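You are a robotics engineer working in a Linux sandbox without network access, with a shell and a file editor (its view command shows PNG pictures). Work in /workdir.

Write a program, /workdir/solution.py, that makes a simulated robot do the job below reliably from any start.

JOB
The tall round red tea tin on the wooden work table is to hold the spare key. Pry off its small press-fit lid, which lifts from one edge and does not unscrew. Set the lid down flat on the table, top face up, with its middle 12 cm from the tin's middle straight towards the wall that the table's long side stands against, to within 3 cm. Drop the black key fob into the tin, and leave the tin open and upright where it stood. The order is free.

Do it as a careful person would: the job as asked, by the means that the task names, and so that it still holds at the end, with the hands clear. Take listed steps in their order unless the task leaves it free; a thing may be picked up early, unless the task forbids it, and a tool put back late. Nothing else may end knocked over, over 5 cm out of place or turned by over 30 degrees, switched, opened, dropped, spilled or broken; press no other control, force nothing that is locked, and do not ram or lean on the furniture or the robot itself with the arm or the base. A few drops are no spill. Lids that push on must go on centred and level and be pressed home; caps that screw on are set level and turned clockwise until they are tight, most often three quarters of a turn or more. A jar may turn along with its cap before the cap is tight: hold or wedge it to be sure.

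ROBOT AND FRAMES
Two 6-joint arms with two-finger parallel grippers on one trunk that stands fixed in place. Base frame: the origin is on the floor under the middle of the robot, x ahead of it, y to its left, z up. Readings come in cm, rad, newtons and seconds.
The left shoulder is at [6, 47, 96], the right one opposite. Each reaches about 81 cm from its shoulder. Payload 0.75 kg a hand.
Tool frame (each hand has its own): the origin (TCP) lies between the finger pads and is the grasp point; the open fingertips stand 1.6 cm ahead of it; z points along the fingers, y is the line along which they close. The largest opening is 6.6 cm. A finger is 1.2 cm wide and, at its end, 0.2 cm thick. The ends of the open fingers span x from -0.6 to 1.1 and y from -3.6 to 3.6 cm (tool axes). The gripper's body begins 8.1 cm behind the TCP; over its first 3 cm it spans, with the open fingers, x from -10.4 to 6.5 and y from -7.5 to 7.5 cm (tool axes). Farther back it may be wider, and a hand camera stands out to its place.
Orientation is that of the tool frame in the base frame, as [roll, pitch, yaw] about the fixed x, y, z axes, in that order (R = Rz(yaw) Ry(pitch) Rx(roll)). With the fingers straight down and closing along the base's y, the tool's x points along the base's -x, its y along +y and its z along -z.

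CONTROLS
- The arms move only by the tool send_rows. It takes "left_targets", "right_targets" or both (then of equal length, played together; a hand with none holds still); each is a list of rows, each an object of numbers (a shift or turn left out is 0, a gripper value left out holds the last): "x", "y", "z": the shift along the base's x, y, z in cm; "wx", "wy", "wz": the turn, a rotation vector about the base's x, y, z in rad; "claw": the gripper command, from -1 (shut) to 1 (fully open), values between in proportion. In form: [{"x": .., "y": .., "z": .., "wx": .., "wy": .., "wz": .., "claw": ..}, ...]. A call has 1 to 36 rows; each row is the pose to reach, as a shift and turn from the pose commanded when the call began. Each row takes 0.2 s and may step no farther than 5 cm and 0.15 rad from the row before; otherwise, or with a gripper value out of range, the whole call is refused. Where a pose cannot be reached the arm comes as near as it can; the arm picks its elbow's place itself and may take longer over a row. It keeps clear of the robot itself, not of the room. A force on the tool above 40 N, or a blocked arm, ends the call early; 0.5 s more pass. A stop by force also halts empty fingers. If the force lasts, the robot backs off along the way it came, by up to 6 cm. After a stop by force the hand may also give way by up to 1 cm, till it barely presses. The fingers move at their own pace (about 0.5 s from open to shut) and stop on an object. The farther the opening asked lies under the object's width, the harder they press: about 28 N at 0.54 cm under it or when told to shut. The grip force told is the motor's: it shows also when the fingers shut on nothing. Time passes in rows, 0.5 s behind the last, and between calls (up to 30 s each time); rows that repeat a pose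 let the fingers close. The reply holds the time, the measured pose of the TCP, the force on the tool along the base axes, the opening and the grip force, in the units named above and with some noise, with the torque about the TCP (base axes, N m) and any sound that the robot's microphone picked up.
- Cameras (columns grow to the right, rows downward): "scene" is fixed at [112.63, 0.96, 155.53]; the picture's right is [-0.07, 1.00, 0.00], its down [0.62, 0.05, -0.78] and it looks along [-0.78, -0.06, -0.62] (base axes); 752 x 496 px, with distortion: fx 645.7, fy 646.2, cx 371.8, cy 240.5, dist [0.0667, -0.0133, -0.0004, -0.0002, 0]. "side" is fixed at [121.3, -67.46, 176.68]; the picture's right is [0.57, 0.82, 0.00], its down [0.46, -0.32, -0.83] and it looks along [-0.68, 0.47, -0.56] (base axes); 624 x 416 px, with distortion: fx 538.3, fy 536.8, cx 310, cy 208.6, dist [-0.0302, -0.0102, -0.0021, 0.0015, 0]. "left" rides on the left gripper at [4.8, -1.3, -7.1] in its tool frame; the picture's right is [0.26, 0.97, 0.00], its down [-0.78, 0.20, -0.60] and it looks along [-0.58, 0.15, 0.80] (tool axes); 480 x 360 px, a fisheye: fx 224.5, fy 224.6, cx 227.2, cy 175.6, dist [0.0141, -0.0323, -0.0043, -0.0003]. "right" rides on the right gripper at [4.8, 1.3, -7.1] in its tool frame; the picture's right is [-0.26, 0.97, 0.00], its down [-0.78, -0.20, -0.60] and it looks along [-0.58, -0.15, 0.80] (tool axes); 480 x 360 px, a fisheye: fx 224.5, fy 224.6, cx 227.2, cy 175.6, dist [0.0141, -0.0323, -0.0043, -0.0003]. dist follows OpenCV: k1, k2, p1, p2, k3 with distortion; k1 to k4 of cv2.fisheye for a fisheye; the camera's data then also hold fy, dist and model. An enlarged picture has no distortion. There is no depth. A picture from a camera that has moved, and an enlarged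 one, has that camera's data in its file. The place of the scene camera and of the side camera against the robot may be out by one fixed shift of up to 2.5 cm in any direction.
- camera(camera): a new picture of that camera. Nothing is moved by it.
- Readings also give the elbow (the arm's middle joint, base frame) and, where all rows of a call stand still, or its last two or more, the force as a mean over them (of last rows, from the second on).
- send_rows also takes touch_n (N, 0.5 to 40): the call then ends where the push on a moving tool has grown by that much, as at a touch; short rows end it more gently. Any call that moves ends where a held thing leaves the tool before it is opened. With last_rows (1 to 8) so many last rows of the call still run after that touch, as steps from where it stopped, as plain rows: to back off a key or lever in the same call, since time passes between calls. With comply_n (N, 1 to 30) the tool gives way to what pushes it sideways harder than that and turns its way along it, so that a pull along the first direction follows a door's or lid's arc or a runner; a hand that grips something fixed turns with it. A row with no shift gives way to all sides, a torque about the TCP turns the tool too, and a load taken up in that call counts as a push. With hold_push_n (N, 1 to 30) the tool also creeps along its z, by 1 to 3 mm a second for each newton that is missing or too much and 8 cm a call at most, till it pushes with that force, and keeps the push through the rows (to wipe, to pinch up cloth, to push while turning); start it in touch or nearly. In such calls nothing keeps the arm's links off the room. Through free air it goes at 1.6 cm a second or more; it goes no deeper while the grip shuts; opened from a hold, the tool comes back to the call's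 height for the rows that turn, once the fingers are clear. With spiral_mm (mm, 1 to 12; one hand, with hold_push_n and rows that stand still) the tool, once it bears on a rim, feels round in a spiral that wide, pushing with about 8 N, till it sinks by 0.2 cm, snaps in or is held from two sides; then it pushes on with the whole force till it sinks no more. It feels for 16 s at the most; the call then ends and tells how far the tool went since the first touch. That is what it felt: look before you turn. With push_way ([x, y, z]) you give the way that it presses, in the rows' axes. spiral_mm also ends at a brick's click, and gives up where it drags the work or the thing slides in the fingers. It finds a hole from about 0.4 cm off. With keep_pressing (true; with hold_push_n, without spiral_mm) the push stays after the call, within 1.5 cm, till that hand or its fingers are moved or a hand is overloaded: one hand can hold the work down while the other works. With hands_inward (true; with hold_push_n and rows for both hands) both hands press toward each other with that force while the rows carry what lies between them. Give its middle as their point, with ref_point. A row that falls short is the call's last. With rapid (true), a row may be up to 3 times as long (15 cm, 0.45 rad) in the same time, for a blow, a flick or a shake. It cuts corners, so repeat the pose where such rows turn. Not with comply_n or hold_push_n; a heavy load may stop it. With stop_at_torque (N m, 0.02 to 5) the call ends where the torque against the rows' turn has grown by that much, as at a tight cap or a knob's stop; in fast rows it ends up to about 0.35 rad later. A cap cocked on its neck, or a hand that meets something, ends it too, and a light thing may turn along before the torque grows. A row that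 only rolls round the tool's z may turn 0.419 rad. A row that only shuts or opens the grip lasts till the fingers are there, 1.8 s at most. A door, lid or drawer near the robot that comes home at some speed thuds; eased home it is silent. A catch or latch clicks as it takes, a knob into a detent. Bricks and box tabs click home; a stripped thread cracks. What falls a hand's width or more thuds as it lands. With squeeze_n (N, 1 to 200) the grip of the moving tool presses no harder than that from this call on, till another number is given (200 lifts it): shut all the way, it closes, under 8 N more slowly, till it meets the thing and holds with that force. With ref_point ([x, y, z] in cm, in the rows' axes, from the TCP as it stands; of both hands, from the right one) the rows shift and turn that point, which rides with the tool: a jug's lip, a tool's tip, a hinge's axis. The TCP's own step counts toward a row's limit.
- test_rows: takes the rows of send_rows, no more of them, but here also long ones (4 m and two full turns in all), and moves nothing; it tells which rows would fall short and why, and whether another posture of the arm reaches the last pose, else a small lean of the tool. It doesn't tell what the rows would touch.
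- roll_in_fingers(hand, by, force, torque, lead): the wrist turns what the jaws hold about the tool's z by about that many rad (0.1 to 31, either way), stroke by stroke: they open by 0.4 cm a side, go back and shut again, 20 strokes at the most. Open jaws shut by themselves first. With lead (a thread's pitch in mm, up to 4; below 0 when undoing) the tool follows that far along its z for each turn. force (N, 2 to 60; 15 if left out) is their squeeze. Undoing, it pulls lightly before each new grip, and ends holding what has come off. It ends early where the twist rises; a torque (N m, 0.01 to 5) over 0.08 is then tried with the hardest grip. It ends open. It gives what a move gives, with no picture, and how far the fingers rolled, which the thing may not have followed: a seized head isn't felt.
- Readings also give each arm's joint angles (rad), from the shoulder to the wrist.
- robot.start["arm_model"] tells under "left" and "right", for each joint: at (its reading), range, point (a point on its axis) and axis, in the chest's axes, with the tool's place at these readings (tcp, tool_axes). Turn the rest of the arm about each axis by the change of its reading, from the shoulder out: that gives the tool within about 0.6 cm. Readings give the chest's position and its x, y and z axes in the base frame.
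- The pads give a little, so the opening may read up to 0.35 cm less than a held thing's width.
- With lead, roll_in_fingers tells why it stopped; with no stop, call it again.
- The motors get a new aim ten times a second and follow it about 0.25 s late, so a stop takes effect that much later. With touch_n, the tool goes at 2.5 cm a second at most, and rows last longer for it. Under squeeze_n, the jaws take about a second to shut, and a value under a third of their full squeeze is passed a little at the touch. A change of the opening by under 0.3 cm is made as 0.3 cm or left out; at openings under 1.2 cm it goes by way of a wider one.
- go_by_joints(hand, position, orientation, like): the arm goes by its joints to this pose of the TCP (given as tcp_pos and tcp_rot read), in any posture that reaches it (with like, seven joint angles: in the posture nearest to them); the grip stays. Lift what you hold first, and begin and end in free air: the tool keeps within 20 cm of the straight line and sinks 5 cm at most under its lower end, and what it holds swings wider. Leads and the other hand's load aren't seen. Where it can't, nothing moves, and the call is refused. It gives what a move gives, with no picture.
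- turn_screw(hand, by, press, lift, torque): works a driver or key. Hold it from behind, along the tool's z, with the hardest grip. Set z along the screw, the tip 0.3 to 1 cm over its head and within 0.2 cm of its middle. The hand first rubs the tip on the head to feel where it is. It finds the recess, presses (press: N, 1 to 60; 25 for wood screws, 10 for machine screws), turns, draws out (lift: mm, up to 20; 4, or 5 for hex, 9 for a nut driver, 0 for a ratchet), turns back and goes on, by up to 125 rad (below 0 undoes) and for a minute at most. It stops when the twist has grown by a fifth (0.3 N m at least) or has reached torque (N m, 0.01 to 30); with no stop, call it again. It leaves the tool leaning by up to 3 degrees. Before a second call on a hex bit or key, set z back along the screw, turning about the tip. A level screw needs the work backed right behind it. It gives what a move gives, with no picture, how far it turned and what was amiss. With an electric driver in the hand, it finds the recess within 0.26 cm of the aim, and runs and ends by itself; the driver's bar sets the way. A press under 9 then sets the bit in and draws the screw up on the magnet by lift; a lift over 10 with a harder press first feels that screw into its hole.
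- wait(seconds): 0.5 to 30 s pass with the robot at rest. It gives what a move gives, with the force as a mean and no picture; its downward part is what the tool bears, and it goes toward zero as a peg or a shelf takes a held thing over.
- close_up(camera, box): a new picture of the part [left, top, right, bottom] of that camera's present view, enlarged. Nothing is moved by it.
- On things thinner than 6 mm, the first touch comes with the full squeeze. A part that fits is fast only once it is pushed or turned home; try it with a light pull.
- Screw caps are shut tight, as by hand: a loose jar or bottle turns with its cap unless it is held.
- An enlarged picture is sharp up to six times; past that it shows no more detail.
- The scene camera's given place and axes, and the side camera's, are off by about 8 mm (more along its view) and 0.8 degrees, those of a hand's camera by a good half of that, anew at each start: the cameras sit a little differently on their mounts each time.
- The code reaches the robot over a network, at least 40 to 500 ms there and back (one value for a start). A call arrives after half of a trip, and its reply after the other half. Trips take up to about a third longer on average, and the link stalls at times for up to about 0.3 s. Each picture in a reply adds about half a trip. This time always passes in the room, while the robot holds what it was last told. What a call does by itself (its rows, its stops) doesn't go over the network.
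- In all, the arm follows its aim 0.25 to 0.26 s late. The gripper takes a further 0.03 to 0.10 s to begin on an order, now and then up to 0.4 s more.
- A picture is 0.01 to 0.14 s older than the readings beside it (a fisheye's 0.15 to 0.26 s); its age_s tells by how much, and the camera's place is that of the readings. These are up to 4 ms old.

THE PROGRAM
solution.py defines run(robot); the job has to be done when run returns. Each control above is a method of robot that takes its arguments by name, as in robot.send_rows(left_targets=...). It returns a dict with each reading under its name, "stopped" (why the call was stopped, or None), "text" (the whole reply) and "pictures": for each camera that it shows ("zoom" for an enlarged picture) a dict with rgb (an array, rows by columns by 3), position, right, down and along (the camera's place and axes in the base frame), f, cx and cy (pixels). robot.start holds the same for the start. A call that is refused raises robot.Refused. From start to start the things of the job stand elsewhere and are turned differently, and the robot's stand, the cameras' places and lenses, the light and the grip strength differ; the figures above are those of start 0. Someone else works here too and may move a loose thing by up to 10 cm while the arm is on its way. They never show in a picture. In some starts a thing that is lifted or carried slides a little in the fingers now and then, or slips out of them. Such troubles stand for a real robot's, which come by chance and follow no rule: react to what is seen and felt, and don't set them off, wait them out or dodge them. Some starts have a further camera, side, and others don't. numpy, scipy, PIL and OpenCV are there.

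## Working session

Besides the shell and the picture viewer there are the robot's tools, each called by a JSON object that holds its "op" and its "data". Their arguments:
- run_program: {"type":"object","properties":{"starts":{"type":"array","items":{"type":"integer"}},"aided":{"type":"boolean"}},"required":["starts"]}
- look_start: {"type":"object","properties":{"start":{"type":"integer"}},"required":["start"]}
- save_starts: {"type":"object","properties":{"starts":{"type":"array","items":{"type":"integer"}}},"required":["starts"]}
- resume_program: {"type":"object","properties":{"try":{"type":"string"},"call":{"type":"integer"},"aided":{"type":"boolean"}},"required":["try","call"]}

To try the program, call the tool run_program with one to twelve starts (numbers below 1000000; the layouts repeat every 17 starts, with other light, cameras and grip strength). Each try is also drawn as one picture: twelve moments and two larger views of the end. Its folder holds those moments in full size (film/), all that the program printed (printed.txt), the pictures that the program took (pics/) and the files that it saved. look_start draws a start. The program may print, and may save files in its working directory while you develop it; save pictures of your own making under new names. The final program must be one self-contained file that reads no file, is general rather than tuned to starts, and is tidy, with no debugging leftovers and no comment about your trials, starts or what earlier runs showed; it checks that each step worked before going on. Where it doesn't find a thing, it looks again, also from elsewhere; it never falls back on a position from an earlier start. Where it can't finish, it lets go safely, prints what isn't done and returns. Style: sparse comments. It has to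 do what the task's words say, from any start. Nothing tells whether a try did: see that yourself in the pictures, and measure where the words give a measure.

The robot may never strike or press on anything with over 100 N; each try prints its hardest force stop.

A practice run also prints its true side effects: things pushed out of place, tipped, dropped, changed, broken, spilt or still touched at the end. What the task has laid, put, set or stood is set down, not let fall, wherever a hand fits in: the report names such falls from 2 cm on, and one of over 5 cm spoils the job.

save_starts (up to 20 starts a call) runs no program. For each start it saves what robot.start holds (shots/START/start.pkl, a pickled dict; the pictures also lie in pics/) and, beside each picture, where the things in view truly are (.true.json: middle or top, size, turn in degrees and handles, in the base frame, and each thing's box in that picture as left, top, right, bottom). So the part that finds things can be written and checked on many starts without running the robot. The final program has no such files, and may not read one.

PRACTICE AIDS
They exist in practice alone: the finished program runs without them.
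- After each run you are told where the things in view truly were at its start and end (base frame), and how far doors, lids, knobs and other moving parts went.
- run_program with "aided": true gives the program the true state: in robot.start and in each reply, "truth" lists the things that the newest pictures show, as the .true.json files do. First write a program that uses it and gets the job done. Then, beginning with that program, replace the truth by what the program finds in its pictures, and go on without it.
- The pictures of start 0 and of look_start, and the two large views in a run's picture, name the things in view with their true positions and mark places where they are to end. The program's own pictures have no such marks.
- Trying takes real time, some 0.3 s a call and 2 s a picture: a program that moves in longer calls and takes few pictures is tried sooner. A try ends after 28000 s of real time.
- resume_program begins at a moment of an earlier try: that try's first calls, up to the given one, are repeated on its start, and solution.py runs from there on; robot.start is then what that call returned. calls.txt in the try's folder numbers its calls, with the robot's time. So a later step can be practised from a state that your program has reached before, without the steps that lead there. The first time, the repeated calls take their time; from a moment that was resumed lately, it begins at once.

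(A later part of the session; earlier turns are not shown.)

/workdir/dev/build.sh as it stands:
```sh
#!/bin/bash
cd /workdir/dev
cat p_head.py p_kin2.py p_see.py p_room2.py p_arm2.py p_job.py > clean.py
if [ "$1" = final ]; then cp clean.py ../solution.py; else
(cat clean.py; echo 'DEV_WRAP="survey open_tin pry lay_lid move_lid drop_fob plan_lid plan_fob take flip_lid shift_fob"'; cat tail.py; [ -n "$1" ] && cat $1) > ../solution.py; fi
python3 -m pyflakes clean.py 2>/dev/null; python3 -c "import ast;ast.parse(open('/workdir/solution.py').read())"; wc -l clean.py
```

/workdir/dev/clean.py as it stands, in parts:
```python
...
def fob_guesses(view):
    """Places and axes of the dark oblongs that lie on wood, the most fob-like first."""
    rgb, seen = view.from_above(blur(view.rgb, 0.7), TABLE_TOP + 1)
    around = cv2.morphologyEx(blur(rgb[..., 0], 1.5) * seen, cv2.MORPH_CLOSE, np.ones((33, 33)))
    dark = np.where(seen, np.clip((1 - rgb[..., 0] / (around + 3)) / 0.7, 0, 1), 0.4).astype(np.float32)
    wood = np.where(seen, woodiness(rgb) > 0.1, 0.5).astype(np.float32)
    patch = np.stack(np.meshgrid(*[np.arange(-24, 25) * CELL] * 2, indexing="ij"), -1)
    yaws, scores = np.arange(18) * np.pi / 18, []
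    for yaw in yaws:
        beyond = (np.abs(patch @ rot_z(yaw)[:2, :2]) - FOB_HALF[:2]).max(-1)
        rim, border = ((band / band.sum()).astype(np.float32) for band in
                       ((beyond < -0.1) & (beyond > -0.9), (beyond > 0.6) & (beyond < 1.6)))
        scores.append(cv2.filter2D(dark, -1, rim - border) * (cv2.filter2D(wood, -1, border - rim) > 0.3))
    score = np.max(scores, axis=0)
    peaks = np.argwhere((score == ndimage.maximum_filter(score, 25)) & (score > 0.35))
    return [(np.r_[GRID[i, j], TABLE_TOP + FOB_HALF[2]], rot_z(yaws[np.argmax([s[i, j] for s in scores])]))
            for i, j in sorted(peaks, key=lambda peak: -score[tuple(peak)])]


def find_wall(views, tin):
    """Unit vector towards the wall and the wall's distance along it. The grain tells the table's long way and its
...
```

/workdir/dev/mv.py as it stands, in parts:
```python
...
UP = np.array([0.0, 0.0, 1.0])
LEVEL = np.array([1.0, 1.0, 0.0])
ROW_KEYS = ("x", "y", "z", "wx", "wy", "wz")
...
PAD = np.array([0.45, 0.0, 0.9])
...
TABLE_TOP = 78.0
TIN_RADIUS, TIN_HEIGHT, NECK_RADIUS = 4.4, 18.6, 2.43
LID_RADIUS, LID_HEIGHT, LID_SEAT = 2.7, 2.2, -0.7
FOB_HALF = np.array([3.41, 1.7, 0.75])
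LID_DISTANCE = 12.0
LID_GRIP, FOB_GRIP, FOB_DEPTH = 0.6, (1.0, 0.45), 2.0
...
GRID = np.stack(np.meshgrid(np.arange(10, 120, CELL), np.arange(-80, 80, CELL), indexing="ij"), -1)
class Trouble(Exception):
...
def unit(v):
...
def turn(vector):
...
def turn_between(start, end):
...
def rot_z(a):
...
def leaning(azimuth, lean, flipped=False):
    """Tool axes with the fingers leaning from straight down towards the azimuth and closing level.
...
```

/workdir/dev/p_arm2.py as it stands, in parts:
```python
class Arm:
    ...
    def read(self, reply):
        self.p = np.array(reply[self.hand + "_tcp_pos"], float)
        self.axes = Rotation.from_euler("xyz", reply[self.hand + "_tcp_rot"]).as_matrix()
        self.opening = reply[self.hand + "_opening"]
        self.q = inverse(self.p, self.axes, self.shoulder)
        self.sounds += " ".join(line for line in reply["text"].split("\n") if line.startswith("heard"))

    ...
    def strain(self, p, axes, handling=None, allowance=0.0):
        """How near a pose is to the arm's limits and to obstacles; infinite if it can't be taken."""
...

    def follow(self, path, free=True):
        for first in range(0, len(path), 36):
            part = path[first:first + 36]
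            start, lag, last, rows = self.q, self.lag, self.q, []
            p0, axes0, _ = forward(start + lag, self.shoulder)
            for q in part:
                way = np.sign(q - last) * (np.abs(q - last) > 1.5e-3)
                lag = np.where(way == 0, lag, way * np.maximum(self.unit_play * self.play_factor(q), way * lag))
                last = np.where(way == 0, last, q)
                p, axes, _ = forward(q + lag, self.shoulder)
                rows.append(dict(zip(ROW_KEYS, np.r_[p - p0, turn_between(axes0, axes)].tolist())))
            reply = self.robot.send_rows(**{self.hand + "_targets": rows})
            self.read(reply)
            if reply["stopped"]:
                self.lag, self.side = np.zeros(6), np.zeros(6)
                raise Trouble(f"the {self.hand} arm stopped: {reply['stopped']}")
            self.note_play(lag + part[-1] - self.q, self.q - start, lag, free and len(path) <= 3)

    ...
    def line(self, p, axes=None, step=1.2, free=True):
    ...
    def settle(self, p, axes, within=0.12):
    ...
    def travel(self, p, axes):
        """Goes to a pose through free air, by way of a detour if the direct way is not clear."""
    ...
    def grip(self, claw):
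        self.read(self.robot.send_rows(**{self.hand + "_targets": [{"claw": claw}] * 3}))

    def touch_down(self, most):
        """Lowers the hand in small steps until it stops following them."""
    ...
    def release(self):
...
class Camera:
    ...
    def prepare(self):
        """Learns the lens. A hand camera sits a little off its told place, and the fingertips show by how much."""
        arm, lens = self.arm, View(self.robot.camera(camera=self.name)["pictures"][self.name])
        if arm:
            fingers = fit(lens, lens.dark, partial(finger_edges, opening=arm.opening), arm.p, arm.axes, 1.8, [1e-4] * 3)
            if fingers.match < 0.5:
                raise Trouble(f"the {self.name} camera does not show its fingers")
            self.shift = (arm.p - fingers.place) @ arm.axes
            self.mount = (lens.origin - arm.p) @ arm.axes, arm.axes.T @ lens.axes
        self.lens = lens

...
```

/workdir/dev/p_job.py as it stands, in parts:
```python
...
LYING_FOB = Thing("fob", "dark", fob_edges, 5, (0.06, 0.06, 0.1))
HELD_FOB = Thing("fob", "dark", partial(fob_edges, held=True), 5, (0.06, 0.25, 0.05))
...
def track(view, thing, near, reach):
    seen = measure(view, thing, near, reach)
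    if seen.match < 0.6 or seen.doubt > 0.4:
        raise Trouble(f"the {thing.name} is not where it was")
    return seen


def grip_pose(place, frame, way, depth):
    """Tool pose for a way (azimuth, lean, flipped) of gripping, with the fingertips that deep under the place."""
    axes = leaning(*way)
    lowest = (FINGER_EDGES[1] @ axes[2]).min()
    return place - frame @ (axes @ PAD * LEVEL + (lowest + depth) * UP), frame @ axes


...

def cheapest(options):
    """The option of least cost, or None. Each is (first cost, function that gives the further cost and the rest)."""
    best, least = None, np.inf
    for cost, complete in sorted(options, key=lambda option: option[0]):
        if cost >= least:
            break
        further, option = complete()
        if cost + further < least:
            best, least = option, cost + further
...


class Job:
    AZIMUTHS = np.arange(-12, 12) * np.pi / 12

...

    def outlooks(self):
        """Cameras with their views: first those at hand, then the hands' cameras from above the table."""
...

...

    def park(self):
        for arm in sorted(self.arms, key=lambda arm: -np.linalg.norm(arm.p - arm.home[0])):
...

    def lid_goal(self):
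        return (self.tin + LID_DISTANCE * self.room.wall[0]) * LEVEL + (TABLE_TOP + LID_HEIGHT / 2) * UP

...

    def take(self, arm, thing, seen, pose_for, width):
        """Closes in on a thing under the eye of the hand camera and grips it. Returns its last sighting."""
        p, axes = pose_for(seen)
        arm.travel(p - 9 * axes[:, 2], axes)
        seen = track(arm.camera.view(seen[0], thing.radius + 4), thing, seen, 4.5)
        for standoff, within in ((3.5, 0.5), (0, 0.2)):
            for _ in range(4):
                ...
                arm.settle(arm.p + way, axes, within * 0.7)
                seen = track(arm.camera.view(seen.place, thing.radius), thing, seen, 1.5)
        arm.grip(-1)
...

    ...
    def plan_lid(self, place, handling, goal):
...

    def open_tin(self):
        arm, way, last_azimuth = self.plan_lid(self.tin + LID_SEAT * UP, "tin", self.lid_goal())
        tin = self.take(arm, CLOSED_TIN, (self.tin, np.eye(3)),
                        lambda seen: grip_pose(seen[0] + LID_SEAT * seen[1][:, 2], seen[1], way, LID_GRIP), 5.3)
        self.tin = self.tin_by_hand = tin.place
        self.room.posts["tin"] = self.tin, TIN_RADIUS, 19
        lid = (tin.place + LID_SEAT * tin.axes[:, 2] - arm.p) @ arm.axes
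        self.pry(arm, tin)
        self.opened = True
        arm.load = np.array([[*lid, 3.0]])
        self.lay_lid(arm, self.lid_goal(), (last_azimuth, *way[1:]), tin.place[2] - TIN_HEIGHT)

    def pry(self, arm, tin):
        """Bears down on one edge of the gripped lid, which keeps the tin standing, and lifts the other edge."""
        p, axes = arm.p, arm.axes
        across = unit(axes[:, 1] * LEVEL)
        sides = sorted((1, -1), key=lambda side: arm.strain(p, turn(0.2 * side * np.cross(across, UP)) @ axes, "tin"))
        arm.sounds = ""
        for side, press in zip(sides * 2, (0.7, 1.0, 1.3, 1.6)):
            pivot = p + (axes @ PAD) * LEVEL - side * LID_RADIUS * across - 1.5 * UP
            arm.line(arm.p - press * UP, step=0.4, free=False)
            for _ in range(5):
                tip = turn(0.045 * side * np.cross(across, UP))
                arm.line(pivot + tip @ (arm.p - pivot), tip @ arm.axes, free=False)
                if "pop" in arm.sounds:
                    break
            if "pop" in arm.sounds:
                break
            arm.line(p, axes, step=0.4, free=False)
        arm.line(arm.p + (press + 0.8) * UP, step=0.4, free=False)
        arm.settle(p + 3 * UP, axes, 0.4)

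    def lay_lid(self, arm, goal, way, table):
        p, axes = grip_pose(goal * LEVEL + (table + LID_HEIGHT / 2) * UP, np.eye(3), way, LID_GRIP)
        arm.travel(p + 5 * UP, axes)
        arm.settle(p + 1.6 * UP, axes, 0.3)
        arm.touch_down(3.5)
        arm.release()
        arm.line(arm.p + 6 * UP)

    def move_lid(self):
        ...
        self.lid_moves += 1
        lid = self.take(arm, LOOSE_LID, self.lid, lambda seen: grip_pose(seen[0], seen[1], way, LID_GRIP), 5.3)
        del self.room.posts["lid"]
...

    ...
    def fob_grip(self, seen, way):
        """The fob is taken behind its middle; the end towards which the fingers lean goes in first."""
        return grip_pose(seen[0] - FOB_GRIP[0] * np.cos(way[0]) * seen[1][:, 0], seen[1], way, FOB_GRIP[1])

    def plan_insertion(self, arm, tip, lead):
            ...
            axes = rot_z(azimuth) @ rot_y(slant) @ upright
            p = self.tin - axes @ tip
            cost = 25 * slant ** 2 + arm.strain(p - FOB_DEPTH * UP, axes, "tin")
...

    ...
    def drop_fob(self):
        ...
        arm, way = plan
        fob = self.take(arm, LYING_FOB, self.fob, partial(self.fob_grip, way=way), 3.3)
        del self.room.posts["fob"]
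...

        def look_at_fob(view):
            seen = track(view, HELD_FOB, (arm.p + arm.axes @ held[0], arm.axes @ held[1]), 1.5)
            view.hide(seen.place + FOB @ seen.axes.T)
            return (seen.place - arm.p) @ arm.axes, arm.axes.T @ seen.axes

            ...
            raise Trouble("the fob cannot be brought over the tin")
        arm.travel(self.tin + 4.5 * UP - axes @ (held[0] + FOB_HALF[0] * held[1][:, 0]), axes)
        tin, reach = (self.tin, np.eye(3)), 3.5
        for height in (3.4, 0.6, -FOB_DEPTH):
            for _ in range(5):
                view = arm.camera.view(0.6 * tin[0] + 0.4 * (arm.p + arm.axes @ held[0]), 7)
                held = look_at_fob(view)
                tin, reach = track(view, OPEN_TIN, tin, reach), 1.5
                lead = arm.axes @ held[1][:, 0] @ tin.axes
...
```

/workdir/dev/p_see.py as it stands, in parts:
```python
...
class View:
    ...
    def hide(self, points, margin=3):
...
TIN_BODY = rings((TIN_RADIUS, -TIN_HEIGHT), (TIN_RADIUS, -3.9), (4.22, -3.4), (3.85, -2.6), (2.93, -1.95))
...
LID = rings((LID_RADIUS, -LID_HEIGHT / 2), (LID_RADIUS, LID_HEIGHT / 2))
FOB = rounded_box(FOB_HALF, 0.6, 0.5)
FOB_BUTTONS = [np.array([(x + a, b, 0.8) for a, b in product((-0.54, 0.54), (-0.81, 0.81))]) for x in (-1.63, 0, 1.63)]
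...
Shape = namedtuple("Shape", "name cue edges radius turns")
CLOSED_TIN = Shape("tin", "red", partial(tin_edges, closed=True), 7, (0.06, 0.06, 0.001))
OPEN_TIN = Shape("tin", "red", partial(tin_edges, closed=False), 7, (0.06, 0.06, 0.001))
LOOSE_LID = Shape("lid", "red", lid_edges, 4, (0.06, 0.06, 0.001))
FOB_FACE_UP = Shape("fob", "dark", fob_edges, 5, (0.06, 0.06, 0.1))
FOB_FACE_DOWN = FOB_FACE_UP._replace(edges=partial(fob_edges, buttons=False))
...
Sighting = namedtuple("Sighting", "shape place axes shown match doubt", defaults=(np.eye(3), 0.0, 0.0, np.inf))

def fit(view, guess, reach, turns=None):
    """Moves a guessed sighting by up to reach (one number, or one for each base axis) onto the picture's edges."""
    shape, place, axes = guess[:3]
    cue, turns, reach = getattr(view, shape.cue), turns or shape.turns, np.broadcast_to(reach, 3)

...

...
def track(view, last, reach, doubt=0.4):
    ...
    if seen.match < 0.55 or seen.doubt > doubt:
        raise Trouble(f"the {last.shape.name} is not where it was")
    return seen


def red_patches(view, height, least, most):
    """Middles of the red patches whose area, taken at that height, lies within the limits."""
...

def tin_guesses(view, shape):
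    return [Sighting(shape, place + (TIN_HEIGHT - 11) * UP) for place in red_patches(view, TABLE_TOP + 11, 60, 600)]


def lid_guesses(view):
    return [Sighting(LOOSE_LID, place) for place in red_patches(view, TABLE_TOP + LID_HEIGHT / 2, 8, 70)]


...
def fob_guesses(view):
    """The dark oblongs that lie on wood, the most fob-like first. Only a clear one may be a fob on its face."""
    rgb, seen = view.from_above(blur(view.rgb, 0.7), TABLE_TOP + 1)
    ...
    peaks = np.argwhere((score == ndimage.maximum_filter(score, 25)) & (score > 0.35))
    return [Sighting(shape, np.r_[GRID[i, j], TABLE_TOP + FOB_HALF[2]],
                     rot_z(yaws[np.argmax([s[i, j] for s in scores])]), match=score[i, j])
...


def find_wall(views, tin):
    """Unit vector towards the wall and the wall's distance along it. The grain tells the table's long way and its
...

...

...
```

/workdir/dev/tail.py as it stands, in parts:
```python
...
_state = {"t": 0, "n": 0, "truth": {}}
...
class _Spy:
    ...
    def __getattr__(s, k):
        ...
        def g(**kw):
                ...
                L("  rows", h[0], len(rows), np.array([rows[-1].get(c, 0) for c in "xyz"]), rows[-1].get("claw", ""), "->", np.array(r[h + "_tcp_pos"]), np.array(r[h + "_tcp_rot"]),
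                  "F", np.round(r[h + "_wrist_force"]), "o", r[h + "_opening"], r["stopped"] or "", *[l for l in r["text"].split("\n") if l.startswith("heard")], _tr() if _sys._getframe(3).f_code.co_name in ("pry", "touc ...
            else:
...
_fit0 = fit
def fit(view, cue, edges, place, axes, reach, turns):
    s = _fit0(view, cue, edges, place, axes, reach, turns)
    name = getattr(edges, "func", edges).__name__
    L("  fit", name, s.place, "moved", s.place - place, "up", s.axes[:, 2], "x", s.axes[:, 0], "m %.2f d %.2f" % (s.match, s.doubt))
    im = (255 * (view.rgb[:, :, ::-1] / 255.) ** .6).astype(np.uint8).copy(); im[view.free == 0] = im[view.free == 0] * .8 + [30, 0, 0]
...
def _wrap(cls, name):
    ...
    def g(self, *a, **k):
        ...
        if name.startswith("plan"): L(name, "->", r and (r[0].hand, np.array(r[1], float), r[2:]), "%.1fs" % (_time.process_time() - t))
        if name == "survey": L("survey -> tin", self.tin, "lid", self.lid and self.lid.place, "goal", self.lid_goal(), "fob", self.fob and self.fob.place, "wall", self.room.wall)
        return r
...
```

```bash
cd /workdir/dev; python3 - <<'E'
s=open('p_see.py').read()
s=s.replace('''def tin_guesses(view, shape):
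    return [Sighting(shape, place + (TIN_HEIGHT - 11) * UP) for place in red_patches(view, TABLE_TOP + 11, 60, 600)]


def lid_guesses(view):
    return [Sighting(LOOSE_LID, place) for place in red_patches(view, TABLE_TOP + LID_HEIGHT / 2, 8, 70)]
''','''def tin_guesses(view):
    return [(place + (TIN_HEIGHT - 11) * UP, np.eye(3)) for place in red_patches(view, TABLE_TOP + 11, 60, 600)]


def lid_guesses(view):
    return [(place, np.eye(3)) for place in red_patches(view, TABLE_TOP + LID_HEIGHT / 2, 8, 70)]
''')
a=s.index("    return [Sighting(shape, np.r_[GRID[i, j]"); b=s.index("def find_wall")
s=s[:a]+'''    return [(np.r_[GRID[i, j], TABLE_TOP + FOB_HALF[2]], rot_z(yaws[np.argmax([s[i, j] for s in scores])]))
            for i, j in sorted(peaks, key=lambda peak: -score[tuple(peak)])]


'''+s[b:]
s=s.replace('''"""The dark oblongs that lie on wood, the most fob-like first. Only a clear one may be a fob on its face."""''','''"""Places and axes of the dark oblongs that lie on wood, the most fob-like first."""''')
open('p_see.py','w').write(s)

s=open('p_arm2.py').read()
s=s.replace('''            fingers = fit(lens, lens.dark, partial(finger_edges, opening=arm.opening), arm.p, arm.axes, 1.8, [1e-4] * 3)
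''','''            shape = Shape("fingers", "dark", partial(finger_edges, opening=arm.opening), 5, (1e-4,) * 3)
            fingers = fit(lens, Sighting(shape, arm.p, arm.axes), 1.8)
''')
s=s.replace('''            reply = self.robot.send_rows(**{self.hand + "_targets": rows})
            self.read(reply)
            if reply["stopped"]:
                self.lag, self.side = np.zeros(6), np.zeros(6)
                raise Trouble(f"the {self.hand} arm stopped: {reply['stopped']}")
''','''            self.send(rows)
''')
s=s.replace('''    def follow(''','''    def send(self, rows, **options):
        reply = self.robot.send_rows(**{self.hand + "_targets": rows}, **options)
        self.read(reply)
        if reply["stopped"]:
            self.lag, self.side = np.zeros(6), np.zeros(6)
            raise Trouble(f"the {self.hand} arm stopped: {reply['stopped']}")

    def nudge(self, shift, spin=(0, 0, 0), about=None):
        """Changes the command as it stands, whatever the arm is pressing on."""
        n = int(max(np.linalg.norm(shift) / 0.6, np.linalg.norm(spin) / 0.025)) + 1
        rows = [dict(zip(ROW_KEYS, (np.r_[shift, spin] * k / n).tolist())) for k in range(1, n + 1)]
        self.send(rows, **({} if about is None else {"ref_point": (about - self.p).tolist()}))

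    def follow(''')
s=s.replace('''        self.read(self.robot.send_rows(**{self.hand + "_targets": [{"claw": claw}] * 3}))''','''        self.send([{"claw": claw}] * 3)''')
s=s.replace('''        self.opening = reply[self.hand + "_opening"]
''','''        self.opening, self.force = reply[self.hand + "_opening"], reply[self.hand + "_wrist_force"]
''')
open('p_arm2.py','w').write(s)

s=open('p_job.py').read()
s=s[s.index("def grip_pose"):]
a=s.index("def cheapest"); b=s.index("class Job:")
s=s[:a]+s[b:]
a=s.index("    def outlooks"); b=s.index("    def park")
s=s[:a]+'''    def outlooks(self, thorough):
        """Cameras with their views: the fixed ones, then, if thorough, those of the hands from above the table."""
        for camera in self.fixed:
            if camera not in self.views:
                self.views[camera] = camera.view()
            yield camera, self.views[camera]
        for (x, inwards), arm in product([(45, 25), (40, 45), (62, 25), (35, 5)] * thorough, self.arms):
            target = np.array([x, arm.shoulder[1] - np.sign(arm.shoulder[1]) * inwards, TABLE_TOP])
            way = unit((target - arm.shoulder) * LEVEL)
            pose = target - 14 * way + 30 * UP, leaning(np.arctan2(way[1], way[0]), 0)
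            arm.other.park()
            if np.isfinite(arm.strain(*pose)):
                arm.travel(*pose)
                yield arm.camera, arm.camera.view()

    def find(self, shapes, guesses, thorough=True):
        """The first guess in any view that a close-up bears out as one of the shapes."""
        for camera, view in self.outlooks(thorough):
            loose = 0.06 if camera.arm else 0.015
            reach = [4, 4, 3 if camera.arm else 0.5]
            if self.tin:
                tin = fit(view, self.tin, reach, (loose, loose, 0.001))
                if tin.match > 0.7 and tin.shown > 0.4 and not camera.arm:
                    camera.shift += self.tin.place - tin.place
                    view.origin += self.tin.place - tin.place
                view.hide(self.tin.place + TIN_HULL)
            near = [(place, axes) for place, axes in guesses(view)
                    if min(np.linalg.norm(place - arm.shoulder) for arm in self.arms) < 82]
            for place, axes in near[:3]:
                close = camera.view(place, shapes[0].radius + 4)
                if self.tin:
                    close.hide(self.tin.place + TIN_HULL)
                for shape in shapes:
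                    seen = fit(close, Sighting(shape, place, axes), reach, (loose, loose, shape.turns[2]))
                    if seen.match > 0.78 and seen.shown > 0.5 and seen.doubt < 0.6:
                        return seen

    def survey(self):
        self.views, self.tin = {}, None
        self.tin = self.find([OPEN_TIN if self.opened else CLOSED_TIN], tin_guesses)
        if self.tin is None:
            raise Trouble("the tin is not to be seen standing on the table")
        if self.tin_by_hand is not None and np.linalg.norm(self.tin_by_hand - self.tin.place) < 4.5:
            self.tin = self.tin._replace(place=self.tin_by_hand * LEVEL + self.tin.place[2] * UP)
        self.tin_by_hand = None
        self.room.posts = {"tin": (self.tin.place, TIN_RADIUS, 19)}
        if self.room.wall is None:
            views = [view for _, view in self.outlooks(False)] + [arm.camera.view() for arm in self.arms]
            self.room.wall = find_wall(views, self.tin.place)
        self.lid = self.opened and self.find([LOOSE_LID], lid_guesses)
        self.fob = self.find([FOB_FACE_UP, FOB_FACE_DOWN], fob_guesses, thorough=not self.dropped)
        if self.lid:
            self.room.posts["lid"] = self.lid.place, LID_RADIUS, LID_HEIGHT
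        if self.fob:
            self.room.posts["fob"] = self.fob.place + np.outer([-2, 0, 2], self.fob.axes[:, 0]), 1.8, 1.5
        self.park()

    def note_tin(self, seen):
        self.tin, self.tin_by_hand = seen, seen.place
        self.room.posts["tin"] = seen.place, TIN_RADIUS, 19

'''+s[b:]
s=s.replace("(self.tin + LID_DISTANCE","(self.tin.place + LID_DISTANCE")
s=s.replace("def take(self, arm, thing, seen, pose_for, width):","def take(self, arm, seen, pose_for, width):")
s=s.replace('''        p, axes = pose_for(seen)
        arm.travel(p - 9 * axes[:, 2], axes)
        seen = track(arm.camera.view(seen[0], thing.radius + 4), thing, seen, 4.5)
''','''        shape = seen.shape
        p, axes = pose_for(seen)
        arm.travel(p - 9 * axes[:, 2], axes)
        seen = track(arm.camera.view(seen.place, shape.radius + 4), seen, 4.5)
''')
s=s.replace("track(arm.camera.view(seen.place, thing.radius), thing, seen, 1.5)","track(arm.camera.view(seen.place, shape.radius), seen, 1.5)").replace("thing.name","shape.name")
a=s.index("    def open_tin"); b=s.index("    def lay_lid")
s=s[:a]+'''    def open_tin(self):
        arm, way, last_azimuth = self.plan_lid(self.tin.place + LID_SEAT * UP, "tin", self.lid_goal())
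        self.note_tin(self.take(arm, self.tin, lambda seen: grip_pose(
            seen.place + LID_SEAT * seen.axes[:, 2], seen.axes, way, LID_GRIP), 5.3))
        p, axes, height = arm.p, arm.axes, self.tin.place[2]
        lid = (self.tin.place + LID_SEAT * self.tin.axes[:, 2] - p) @ axes
        popped = self.pry(arm)
        arm.line(arm.p + UP, step=0.4, free=False)
        arm.settle(p + 3 * UP, axes, 0.4)
        view = arm.camera.view(self.tin.place - 2 * UP, 7)
        view.hide(arm.p + arm.axes @ lid + LID, margin=10)
        tin = fit(view, self.tin._replace(shape=OPEN_TIN), 2)
        if tin.match > 0.6 and tin.doubt < 0.5 and abs(tin.place[2] - height) < 1.2:
            self.note_tin(tin)
        elif not popped:
            arm.settle(p + UP, axes, 0.3)
            arm.touch_down(2.5)
            raise Trouble("the lid does not come off")
        self.opened = True
        arm.load = np.array([[*lid, 3.0]])
        self.lay_lid(arm, self.lid_goal(), (last_azimuth, *way[1:]), height - TIN_HEIGHT)

    def pry(self, arm):
        """Tips the gripped lid so that one edge lifts, bearing down meanwhile to keep the tin standing."""
        hinge = unit(np.cross(arm.axes[:, 1], UP))
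        side = min((1, -1), key=lambda side: arm.strain(arm.p, turn(0.2 * side * hinge) @ arm.axes, "tin"))
        arm.sounds, depth = "", 0
        for way, press in ((side, 20), (-side, 26), (side, 30)):
            while arm.force[2] < press and depth < 6:
                arm.nudge(-0.7 * UP)
                depth += 0.7
            angle = 0
            while angle < 0.23 and "pop" not in arm.sounds:
                arm.nudge(np.zeros(3), 0.04 * way * hinge, self.tin.place)
                angle += 0.04
            if "pop" in arm.sounds:
                break
            arm.nudge(np.zeros(3), -angle * way * hinge, self.tin.place)
        arm.nudge(depth * UP)
        return "pop" in arm.sounds

'''+s[b:]
s=s.replace("self.take(arm, LOOSE_LID, self.lid, lambda seen: grip_pose(seen[0], seen[1], way, LID_GRIP), 5.3)","self.take(arm, self.lid, lambda seen: grip_pose(seen.place, seen.axes, way, LID_GRIP), 5.3)")
s=s.replace("grip_pose(seen[0] - FOB_GRIP[0] * np.cos(way[0]) * seen[1][:, 0], seen[1], way, FOB_GRIP[1])","grip_pose(seen.place - FOB_GRIP[0] * np.cos(way[0]) * seen.axes[:, 0], seen.axes, way, FOB_GRIP[1])")
s=s.replace("p = self.tin - axes @ tip","p = self.tin.place - axes @ tip")
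s=s.replace("self.take(arm, LYING_FOB, self.fob,","self.take(arm, self.fob,")
s=s.replace('''
        def look_at_fob(view):
            seen = track(view, HELD_FOB, (arm.p + arm.axes @ held[0], arm.axes @ held[1]), 1.5)
''','''        shape = fob.shape._replace(edges=partial(fob.shape.edges, held=True), turns=(0.06, 0.25, 0.05))

        def look_at_fob(view):
            seen = track(view, Sighting(shape, arm.p + arm.axes @ held[0], arm.axes @ held[1]), 1.5)
''')
s=s.replace("arm.travel(self.tin + 4.5 * UP","arm.travel(self.tin.place + 4.5 * UP").replace("tin, reach = (self.tin, np.eye(3)), 3.5","tin, reach = self.tin, 3.5").replace("0.6 * tin[0]","0.6 * tin.place").replace("track(view, OPEN_TIN, tin, reach), 1.5","track(view, tin, reach, doubt=reach / 3.5), 1.5")
s=s.replace("        self.tin_by_hand = tin.place\n        arm.release()","        arm.release()")
open('p_job.py','w').write(s)
s=open('p_see.py').read()
s=s.replace("FOB = rounded_box","TIN_HULL = 1.05 * np.r_[TIN_BODY, LID + LID_SEAT * UP]\nFOB = rounded_box")
open('p_see.py','w').write(s)
s=open('tail.py').read()
s=s.replace('''def fit(view, cue, edges, place, axes, reach, turns):
    s = _fit0(view, cue, edges, place, axes, reach, turns)
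    name = getattr(edges, "func", edges).__name__
''','''def fit(view, guess, reach, turns=None):
    s = _fit0(view, guess, reach, turns)
    name, edges, place = s.shape.name, s.shape.edges, guess.place
''').replace('"m %.2f d %.2f" % (s.match, s.doubt)','"s %.2f m %.2f d %.2f" % (s.shown, s.match, s.doubt)').replace('"x", s.axes[:, 0], ','')
s=s.replace('''_sys._getframe(3).f_code.co_name in ("pry", "touch_down")''','''{_sys._getframe(i).f_code.co_name for i in (3, 4)} & {"pry", "touch_down", "open_tin"}''')
s=s.replace('self.tin, "lid"','self.tin.place, "lid"').replace('"wall", self.room.wall','"wall", self.room.wall[0][:2], round(self.room.wall[1])')
open('tail.py','w').write(s)
E
./build.sh
cat > /workdir/dev/lg.sh <<'E'
#!/bin/bash
# lg.sh RUN [what]
f=/workdir/runs/$1*/log.txt
case "$2" in
 pry) awk '/ pry$/{p=1} /lay_lid/{p=0} p' $f | grep -v "  pic" | sed 's/ F\[[-0-9., ]*\] y[-0-9]* t[0-9]*//' | cut -c1-190;;
 fit) grep -v -e "  rows" -e "  pic" $f | cut -c1-170;;
 *) grep -e " -> " -e TROUBLE -e heard -e stop $f | grep -v -e "rows.* o [0-9.]* *$" -e "rows.* o [0-9.]*  *T\[" | cut -c1-200;;
esac
E
chmod +x /workdir/dev/lg.sh
```

```text
946 clean.py
```

{"op": "run_program", "data": {"starts": [12], "aided": true}}

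```text
start 12: the program ran to its end; ended at 153 s after 105 calls; force stops 0; side effects: none; picture: runs/011_start12/film.png
truly, at the start (base frame, cm): round red tea caddy middle [61.5, 17.0, 87.3], turned -180.0 degrees; round red tea caddy lid middle [61.5, 17.0, 95.9], turned -180.0 degrees; work table top [105.0, 40.5, 78.0], turned -180.0 degrees; key fob middle [46.6, -3.1, 78.7], turned -12.0 degrees; round caddy top [61.5, 17.0, 78.4], turned -180.0 degrees
truly, at the end (base frame, cm): round red tea caddy middle [61.2, 15.9, 87.3], turned 178.0 degrees; round red tea caddy lid middle [61.3, 28.6, 79.1], turned 151.0 degrees; work table top [105.0, 40.5, 78.0], turned -180.0 degrees; key fob middle [61.5, 16.0, 81.2], turned 22.0 degrees; round caddy top [61.2, 15.9, 78.4], turned 178.0 degrees
truly, parts that move: bristles turns from -50 (shut) to 50 (open) degrees: -0.9 at the start, -0.9 to -0.9 on the way, -0.9 at the end; bristles turns from -50 (shut) to 50 (open) degrees: 0 at the start, 0 to 0 on the way, 0 at the end; bristles turns from -50 (shut) to 50 (open) degrees: -0.9 at the start, -0.9 to -0.9 on the way, -0.9 at the end; left work table drawer slides from 0 (shut) to 330 (open) mm: 0 at the start, 0 to 0 on the way, 0 at the end; bristles turns from -50 (shut) to 50 (open) degrees: 0 at the start, 0 to 0 on the way, 0 at the end; bristles turns from -50 (shut) to 50 (open) degrees: -0.9 at the start, -0.9 to -0.9 on the way, -0.9 at the end; bristles turns from -50 (shut) to 50 (open) degrees: 0 at the start, 0 to 0 on the way, 0 at the end; bristles turns from -50 (shut) to 50 (open) degrees: -0.9 at the start, -0.9 to -0.9 on the way, -0.9 at the end
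Done.
```

```bash
cd /workdir; dev/lg.sh 011 fit; dev/lg.sh 011 pry
```

```text
   1    3.5 survey
   4    3.5   fit tin [62.24 17.97 95.85] moved [ 0.36  0.71 -0.75] up [0.01 0.   1.  ] s 1.00 m 0.97 d 0.16
   7    3.5   fit fingers [ 29.93  46.7  116.44] moved [-0.28 -0.4   0.18] up [ 0.   -0.01 -1.  ] s 1.00 m 1.00 d 0.04
   9    3.5   fit fingers [ 29.94 -46.8  115.66] moved [-0.07  0.21 -0.17] up [-0.01 -0.   -1.  ] s 1.00 m 1.00 d 0.05
  10    3.5   fit tin [62.32 18.3  95.64] moved [ 0.08  0.33 -0.21] up [0.   0.01 1.  ] s 1.00 m 1.00 d 0.33
  11    3.5   fit fob [46.18 -2.39 78.19] moved [ 0.43  0.61 -0.56] up [0.02 0.03 1.  ] s 1.00 m 1.00 d 0.26
  11    3.5 survey -> tin [62.24 17.97 95.85] lid False goal [62.28 29.97 79.1 ] fob [46.18 -2.39 78.19] wall [0. 1.] 68
  11    3.5 open_tin
  11    3.5 plan_lid
  11    3.5 plan_lid -> ('left', array([-0.52,  0.65,  0.  ]), (np.float64(-1.0471975511965976),)) 0.2s
  11    3.5 take
  14   16.0   fit tin [61.49 17.3  95.49] moved [-0.76 -0.67 -0.36] up [ 0.03 -0.04  1.  ] s 1.00 m 0.99 d 0.05
  16   18.4   fit tin [61.69 17.31 95.78] moved [0.2  0.   0.29] up [ 0.03 -0.05  1.  ] s 1.00 m 0.96 d 0.02
  18   20.3   fit tin [61.78 17.21 95.91] moved [ 0.09 -0.1   0.13] up [ 0.03 -0.05  1.  ] s 0.96 m 0.89 d 0.02
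  19   22.5 pry
  43   53.8   fit tin [61.27 16.26 95.88] moved [-0.51 -0.95 -0.02] up [ 0.03 -0.05  1.  ] s 0.76 m 0.91 d 0.03
  43   53.8 lay_lid
  58   79.6 survey
  60   79.6   fit tin [61.88 16.53 96.05] moved [ 0.99  0.53 -0.55] up [0.01 0.01 1.  ] s 1.00 m 0.87 d 0.21
  60   79.6   fit tin [62.05 17.   95.72] moved [ 0.78  0.74 -0.33] up [0.   0.02 1.  ] s 1.00 m 0.96 d 0.34
  61   79.6   fit lid [60.98 28.37 78.98] moved [ 1.04 -0.9  -0.12] up [0.01 0.01 1.  ] s 0.54 m 0.98 d 0.35
  61   79.6   fit tin [57.33 14.78 96.  ] moved [-3.95 -1.48 -0.06] up [0.   0.01 1.  ] s 0.32 m 0.35 d 0.50
  62   79.6   fit fob [45.48 -2.95 78.24] moved [ 0.48  0.55 -0.51] up [0.02 0.03 1.  ] s 1.00 m 1.00 d 0.25
  62   79.6 survey -> tin [61.27 16.26 96.05] lid [60.98 28.37 78.98] goal [61.31 28.26 79.1 ] fob [45.48 -2.95 78.24] wall [0. 1.] 68
  62   79.6 drop_fob
  62   79.6 plan_fob
  62   79.6 plan_fob -> ('left', array([0. , 0.5, 1. ]), ()) 0.2s
  62   79.6 take
  65   93.3   fit fob [46.31 -1.66 78.21] moved [ 0.83  1.29 -0.03] up [ 0.01 -0.07  1.  ] s 1.00 m 1.00 d 0.08
  67   96.0   fit fob [46.23 -1.93 78.38] moved [-0.09 -0.27  0.17] up [ 0.   -0.09  1.  ] s 1.00 m 1.00 d 0.03
  69   98.3   fit fob [46.19 -2.1  78.43] moved [-0.04 -0.17  0.05] up [-0.   -0.08  1.  ] s 1.00 m 1.00 d 0.02
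  72  102.2   fit fob [46.2  -2.31 81.63] moved [ 0.07 -0.07  0.02] up [ 0.01 -0.09  1.  ] s 0.89 m 1.00 d 0.03
  76  116.0   fit fob [ 61.63  16.3  104.08] moved [ 0.36 -0.03  0.14] up [-0.97 -0.25 -0.06] s 0.87 m 0.98 d 0.04
  76  116.0   fit tin [61.78 16.86 96.48] moved [0.51 0.6  0.43] up [ 0.02 -0.04  1.  ] s 0.75 m 1.00 d 0.03
  79  118.8   fit fob [ 61.21  16.67 104.12] moved [0. 0. 0.] up [-0.97 -0.25 -0.06] s 0.88 m 0.65 d 0.04
  79  118.8   fit tin [61.8  16.89 96.46] moved [ 0.02  0.03 -0.02] up [ 0.02 -0.05  1.  ] s 0.48 m 0.99 d 0.04
  82  121.5   fit fob [ 61.33  16.8  103.22] moved [0. 0. 0.] up [-0.97 -0.25 -0.06] s 0.88 m 0.97 d 0.03
  82  121.5   fit tin [61.82 16.86 96.5 ] moved [ 0.03 -0.04  0.04] up [ 0.02 -0.05  1.  ] s 0.59 m 0.94 d 0.03
  90  130.0   fit fob [ 61.58  16.68 100.58] moved [0. 0. 0.] up [-0.97 -0.25 -0.07] s 0.88 m 0.84 d 0.04
  90  130.0   fit tin [61.87 16.68 96.59] moved [ 0.05 -0.17  0.08] up [ 0.01 -0.05  1.  ] s 0.70 m 0.94 d 0.03
  97  144.6 survey
  99  144.6   fit tin [61.22 16.01 96.16] moved [ 0.91  0.47 -0.44] up [0.   0.01 1.  ] s 1.00 m 0.88 d 0.21
  99  144.6   fit tin [61.39 16.48 95.84] moved [ 0.17  0.47 -0.32] up [0.   0.02 1.  ] s 1.00 m 0.96 d 0.34
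 100  144.6   fit lid [60.94 28.21 79.01] moved [ 1.   -0.93 -0.09] up [0.01 0.01 1.  ] s 0.55 m 0.99 d 0.35
 100  144.6   fit tin [57.29 14.49 96.11] moved [-3.93 -1.52 -0.05] up [-0.    0.01  1.  ] s 0.32 m 0.34 d 0.50
 101  144.6   fit fob [65.05 45.84 78.73] moved [-0.45 -0.16 -0.02] up [-0. -0.  1.] s 1.00 m 0.17 d 0.39
 101  144.6   fit fob [65.07 45.86 78.73] moved [-0.43 -0.14 -0.02] up [-0. -0.  1.] s 1.00 m 0.36 d 0.39
 102  144.6   fit fob [27.49 49.95 78.79] moved [0.49 1.7  0.04] up [-0. -0.  1.] s 1.00 m 0.25 d 0.45
 102  144.6   fit fob [27.49 49.95 78.79] moved [0.49 1.7  0.04] up [-0. -0.  1.] s 1.00 m 0.60 d 0.45
 103  144.6   fit tin [62.29 16.11 95.83] moved [ 1.07  0.1  -0.33] up [-0.    0.02  1.  ] s 1.00 m 0.94 d 0.31
 104  144.6   fit fob [64.3  48.54 78.81] moved [-1.45  1.29  0.06] up [ 0.   -0.01  1.  ] s 1.00 m 0.26 d 0.38
 104  144.6   fit fob [64.04 52.8  78.86] moved [-1.71  5.55  0.11] up [-0. -0.  1.] s 1.00 m 0.46 d 0.40
 105  144.6   fit fob [ 36.98 -14.45  78.72] moved [ 2.48  0.05 -0.03] up [0. 0. 1.] s 1.00 m 0.22 d 0.38
 105  144.6   fit fob [ 37.02 -14.45  78.73] moved [ 2.52  0.05 -0.02] up [ 0. -0.  1.] s 1.00 m 0.54 d 0.38
 105  144.6 survey -> tin [61.22 16.01 96.16] lid [60.94 28.21 79.01] goal [61.26 28.01 79.1 ] fob None wall [0. 1.] 68
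  19   22.5 pry
  20   23.7   rows l 2 [-0.  -0.  -0.7]  -> [61.77 17.02 96.35] [3.11 0.61 2.6 ] F [1. 0. 6.] o 5.18  T[61.6, 16.8, 87.3] y180 t0 L[61.6, 16.8, 95.9] y180 t0
  21   24.8   rows l 2 [-0.  -0.  -0.7]  -> [62.02 16.88 96.34] [3.11 0.63 2.6 ] F [12. -5. 14.] o 5.18  T[61.7, 16.8, 87.4] y180 t1 L[61.8, 16.7, 96.0] y180 t1
  22   26.0   rows l 2 [-0.  -0.  -0.7]  -> [62.16 16.83 96.34] [3.11 0.65 2.59] F [15. -6. 17.] o 5.18  T[61.8, 16.7, 87.4] y179 t1 L[62.0, 16.6, 96.0] y179 t1
  23   27.2   rows l 2 [-0.  -0.  -0.7]  -> [62.2  16.81 96.32] [3.11 0.66 2.59] F [13. -6. 20.] o 5.18  T[61.8, 16.7, 87.4] y179 t1 L[62.0, 16.6, 96.0] y179 t1
  24   28.4   rows l 2 [0. 0. 0.]  -> [62.15 16.62 96.33] [3.07 0.66 2.58] F [10. -4. 18.] o 5.18  T[61.8, 16.6, 87.4] y179 t2 L[61.9, 16.4, 96.0] y179 t2
  25   29.5   rows l 2 [0. 0. 0.]  -> [62.05 16.45 96.32] [3.04 0.66 2.56] F [10. -6. 16.] o 5.18  T[61.8, 16.5, 87.4] y179 t2 L[61.8, 16.2, 96.0] y179 t2
  26   30.8   rows l 2 [0. 0. 0.]  -> [62.06 16.43 96.24] [2.98 0.66 2.53] F [-5.  3. 10.] o 5.24  T[61.8, 16.5, 87.4] y178 t2 L[61.8, 16.2, 96.0] y179 t2
  27   32.0   rows l 2 [0. 0. 0.]  -> [61.99 16.22 96.25] [2.93 0.66 2.5 ] F [ 3. -2. 14.] o 5.27  T[61.7, 16.4, 87.5] y178 t3 L[61.7, 16.0, 96.1] y178 t3
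  28   33.3   rows l 2 [0. 0. 0.]  -> [61.87 15.97 96.28] [2.9  0.66 2.48] F [ 6. -5. 15.] o 5.29  T[61.7, 16.3, 87.5] y178 t4 L[61.5, 15.7, 96.1] y178 t4
  29   34.5   rows l 2 [0. 0. 0.]  -> [61.68 15.57 96.39] [2.86 0.66 2.46] F [ 6. -7. 17.] o 5.29  T[61.5, 16.1, 87.6] y179 t5 L[61.3, 15.3, 96.2] y179 t6
  30   37.3   rows l 10 [0. 0. 0.]  -> [62.19 17.07 95.79] [3.09 0.65 2.57] F [-10.   7.   7.] o 5.18  T[61.9, 16.9, 87.3] y177 t0 L[61.9, 16.9, 95.9] y177 t0
  31   38.5   rows l 2 [-0.  -0.  -0.7]  -> [62.29 16.99 95.79] [3.09 0.66 2.58] F [ 9. -4. 17.] o 5.18  T[61.9, 16.8, 87.3] y177 t0 L[62.0, 16.8, 95.9] y177 t0
  32   39.6   rows l 2 [-0.  -0.  -0.7]  -> [62.4  16.88 95.8 ] [3.1  0.67 2.58] F [ 7. -3. 20.] o 5.18  T[62.0, 16.8, 87.4] y177 t1 L[62.1, 16.7, 95.9] y177 t1
  33   40.8   rows l 2 [-0.  -0.  -0.7]  -> [62.55 16.79 95.79] [3.1  0.69 2.59] F [12. -6. 24.] o 5.18  T[62.1, 16.7, 87.4] y178 t1 L[62.3, 16.6, 96.0] y178 t1
  34   42.0   rows l 2 [-0.  -0.  -0.7]  -> [62.68 16.7  95.79] [3.1  0.7  2.59] F [13. -7. 27.] o 5.18  T[62.2, 16.7, 87.4] y178 t2 L[62.4, 16.5, 96.0] y178 t2
  35   43.2   rows l 2 [0. 0. 0.]  -> [62.76 16.88 95.77] [3.12 0.7  2.59] F [-10.   6.  20.] o 5.18  T[62.3, 16.8, 87.4] y177 t2 L[62.5, 16.7, 96.0] y177 t2
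  36   44.4   rows l 2 [0. 0. 0.]  -> [62.92 17.14 95.77] [-3.13  0.71  2.6 ] F [ 5. -1. 23.] o 5.18  T[62.4, 16.9, 87.4] y176 t2 L[62.7, 17.0, 96.0] y176 t2
  37   45.6   rows l 2 [0. 0. 0.]  -> [63.1  17.43 95.83] [-3.09  0.71  2.62] F [-5.  6. 22.] o 5.18  T[62.5, 17.1, 87.5] y176 t3 L[62.9, 17.4, 96.1] y176 t3
  38   46.8   rows l 2 [0. 0. 0.]  -> [63.22 17.7  95.91] [-3.05  0.72  2.63] F [-10.   8.  19.] o 5.18  T[62.5, 17.3, 87.6] y176 t4 L[63.0, 17.7, 96.1] y175 t4
  39   48.0   rows l 2 [0. 0. 0.]  -> [63.08 17.47 96.01] [-2.99  0.72  2.68] F [-5.  5. 21.] o 5.21  heard: pop T[62.4, 17.1, 87.5] y176 t3 L[62.9, 17.5, 96.3] y176 t6
  40   50.9   rows l 10 [0.  0.  5.6]  -> [61.82 17.12 96.31] [-2.94  0.6   2.72] F [-22.  11.  -4.] o 5.18  T[61.5, 16.8, 87.4] y178 t1 L[61.6, 17.1, 96.5] y177 t11
  41   52.2   rows l 3 [-0.09  0.11  3.  ]  -> [61.67 17.06 96.91] [-2.93  0.58  2.74] F [-3.  2. -9.] o 5.18  T[61.2, 16.4, 87.5] y178 t3 L[61.4, 17.0, 97.1] y177 t12
  42   53.8   rows l 4 [-0.07 -0.06  2.44]  -> [61.75 17.03 99.18] [3.11 0.6  2.58] F [-1.  2. -9.] o 5.18  
  43   53.8   fit tin [61.27 16.26 95.88] moved [-0.51 -0.95 -0.02] up [ 0.03 -0.05  1.  ] s 0.76 m 0.91 d 0.03
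```

```bash
cd /workdir/dev; cat > x_pry.py <<'E'
def run(robot):
    job = Job(_Spy(robot)); arm = job.arms[0]
    last = {}
    rd = arm.read
    def read(r): rd(r); last.update(r)
    arm.read = read
    PRESS, GAIN, SIDE = PAR
    mouth = (arm.p + arm.axes @ PAD) * LEVEL + (arm.p[2] - .4) * UP
    local = (mouth - arm.p) @ arm.axes
    hinge = SIDE * unit(np.cross(arm.axes[:, 1], UP)); across = np.cross(hinge, UP); R0 = arm.axes
    def show(t):
        T, Ld = _state["truth"]["T"], _state["truth"]["L"]
        print(t, "rot %.2f drift %.2f %.2f dz %.2f" % (turn_between(R0, arm.axes) @ hinge, (arm.p + arm.axes @ local - mouth) @ across, (arm.p + arm.axes @ local - mouth) @ hinge, (arm.p + arm.axes @ local - mouth)[2]), "Fz %.0f Fa %.0f M %.2f" % (arm.force[2], np.dot(arm.force, across), np.dot(last["left_wrist_torque"], hinge)), "o", arm.opening, "T", T["centre"], T["tilt"], "L", Ld["centre"], Ld["tilt"], arm.sounds)
    depth = 0
    while arm.force[2] < PRESS and depth < 5:
        arm.nudge(-.5 * UP); depth += .5
    show("press %.1f" % depth)
    total = np.zeros(3)
    for k in range(9):
        at = arm.p + arm.axes @ local
        shift = -GAIN * ((at - mouth) @ across) * across - 0.25 * GAIN * across * FF
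        total += shift
        arm.nudge(shift, .04 * hinge, at); show(k)
        if "pop" in arm.sounds: break
    arm.nudge(depth * UP - total); show("unpress")
    arm.line(arm.p + UP, step=0.4, free=False); show("up1")
    arm.line(arm.p + 2 * UP, R0, step=0.4, free=False); show("up3")
E
echo "PAR=(12,1.0,1);FF=0" > par.py; cat x_pry.py par.py > x.py; ./build.sh x.py
```

```text
946 clean.py
```

{"op": "resume_program", "data": {"try": "011_start12", "call": 19, "aided": true}}

```text
start 12: the program ran to its end; ended at 41 s after 15 calls; force stops 0; side effects: round caddy was pushed out of place; round caddy/cap is still touched; picture: runs/012_start12/film.png
truly, at the start (base frame, cm): round red tea caddy middle [61.5, 17.0, 87.3], turned -180.0 degrees; round red tea caddy lid middle [61.5, 17.0, 95.9], turned -180.0 degrees; work table top [105.0, 40.5, 78.0], turned -180.0 degrees; key fob middle [46.6, -3.1, 78.7], turned -12.0 degrees; round caddy top [61.5, 17.0, 78.4], turned -180.0 degrees
truly, at the end (base frame, cm): round red tea caddy middle [61.1, 16.1, 89.0], turned 176.0 degrees; round red tea caddy lid middle [61.3, 16.5, 97.6], turned 176.0 degrees; work table top [105.0, 40.5, 78.0], turned -180.0 degrees; key fob middle [46.6, -3.1, 78.7], turned -12.0 degrees; round caddy top [60.9, 15.8, 80.1], turned 176.0 degrees; small highlighter middle [81.2, 1.0, 78.6], turned -180.0 degrees; left work table drawer middle [70.7, 10.6, 66.2], slid to 0.0 (shut 0.0, open 33.0); bristles middle [65.6, 47.4, 81.0], turned to -0.9 degrees (shut -50.0, open 50.0); bristles middle [65.6, 47.4, 79.0], turned to 0.0 degrees (shut -50.0, open 50.0); bristles middle [65.6, 53.1, 81.0], turned to -0.9 degrees (shut -50.0, open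 50.0); bristles middle [65.6, 53.1, 79.0], turned to 0.0 degrees (shut -50.0, open 50.0)
truly, parts that move: bristles turns from -50 (shut) to 50 (open) degrees: -0.9 at the start, -0.9 to -0.9 on the way, -0.9 at the end; bristles turns from -50 (shut) to 50 (open) degrees: 0 at the start, 0 to 0 on the way, 0 at the end; bristles turns from -50 (shut) to 50 (open) degrees: -0.9 at the start, -0.9 to -0.9 on the way, -0.9 at the end; left work table drawer slides from 0 (shut) to 330 (open) mm: 0 at the start, 0 to 0 on the way, 0 at the end; bristles turns from -50 (shut) to 50 (open) degrees: 0 at the start, 0 to 0 on the way, 0 at the end; bristles turns from -50 (shut) to 50 (open) degrees: -0.9 at the start, -0.9 to -0.9 on the way, -0.9 at the end
press 1.5 rot 0.00 drift 0.00 0.36 dz 0.03 Fz 13 Fa -2 M -0.16 o 5.18 T [61.7, 16.8, 87.4] 1 L [61.8, 16.7, 96.0] 1 
0 rot 0.03 drift 0.16 0.43 dz -0.00 Fz 14 Fa -1 M -0.48 o 5.18 T [61.7, 16.7, 87.4] 1 L [61.8, 16.5, 96.0] 1 
1 rot 0.06 drift 0.31 0.45 dz -0.02 Fz 14 Fa 1 M -0.71 o 5.18 T [61.7, 16.6, 87.4] 2 L [61.7, 16.3, 96.0] 2 
2 rot 0.09 drift 0.27 0.41 dz -0.07 Fz 9 Fa 1 M -0.78 o 5.21 T [61.7, 16.6, 87.4] 2 L [61.6, 16.4, 96.0] 2 
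3 rot 0.13 drift 0.22 0.39 dz -0.05 Fz 8 Fa 1 M -0.92 o 5.27 T [61.8, 16.8, 87.5] 2 L [61.6, 16.4, 96.1] 3 
4 rot 0.18 drift -0.17 0.46 dz 0.05 Fz 8 Fa 2 M -0.80 o 5.29 T [62.1, 17.3, 87.6] 4 L [61.8, 16.7, 96.2] 4 
5 rot 0.20 drift 0.23 0.50 dz 0.09 Fz 14 Fa 3 M -1.01 o 5.29 T [62.0, 17.1, 87.7] 6 L [61.7, 16.3, 96.2] 6 
6 rot 0.26 drift -0.23 0.48 dz 0.23 Fz 9 Fa 1 M -0.70 o 5.29 T [62.4, 17.8, 87.8] 9 L [61.9, 16.7, 96.3] 9 
7 rot 0.30 drift -0.02 0.51 dz 0.34 Fz 9 Fa 1 M -0.72 o 5.29 T [62.5, 17.9, 87.9] 11 L [61.8, 16.5, 96.3] 11 
8 rot 0.34 drift -0.03 0.50 dz 0.38 Fz 12 Fa 3 M -0.65 o 5.29 T [62.7, 18.2, 88.0] 13 L [61.7, 16.5, 96.4] 13 
unpress rot 0.35 drift 0.27 0.07 dz 0.37 Fz -0 Fa -2 M -0.23 o 5.27 T [62.4, 18.2, 88.0] 14 L [61.2, 16.5, 96.3] 14 
up1 rot 0.36 drift 0.29 0.01 dz 0.90 Fz -8 Fa -2 M -0.07 o 5.21 T [62.6, 18.6, 88.6] 17 L [61.2, 16.5, 96.8] 17 
up3 rot 0.01 drift 0.43 0.06 dz 1.55 Fz -11 Fa 1 M 0.07 o 5.21 T [61.1, 16.2, 89.0] 2 L [61.3, 16.5, 97.6] 2
```

```bash
cd /workdir/dev; sed -i 's/arm.nudge(shift, .04 \* hinge, at); show(k)/arm.nudge(shift - .5 * UP * (arm.force[2] < PRESS - 3), .03 * hinge, at); depth += .5 * (arm.force[2] < PRESS - 3); show(k)/; s/depth < 5/depth < 7/; s/range(9)/range(10)/' x_pry.py; echo "PAR=(24,1.0,1);FF=0" > par.py; cat x_pry.py par.py > x.py; ./build.sh x.py
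```

```text
946 clean.py
```

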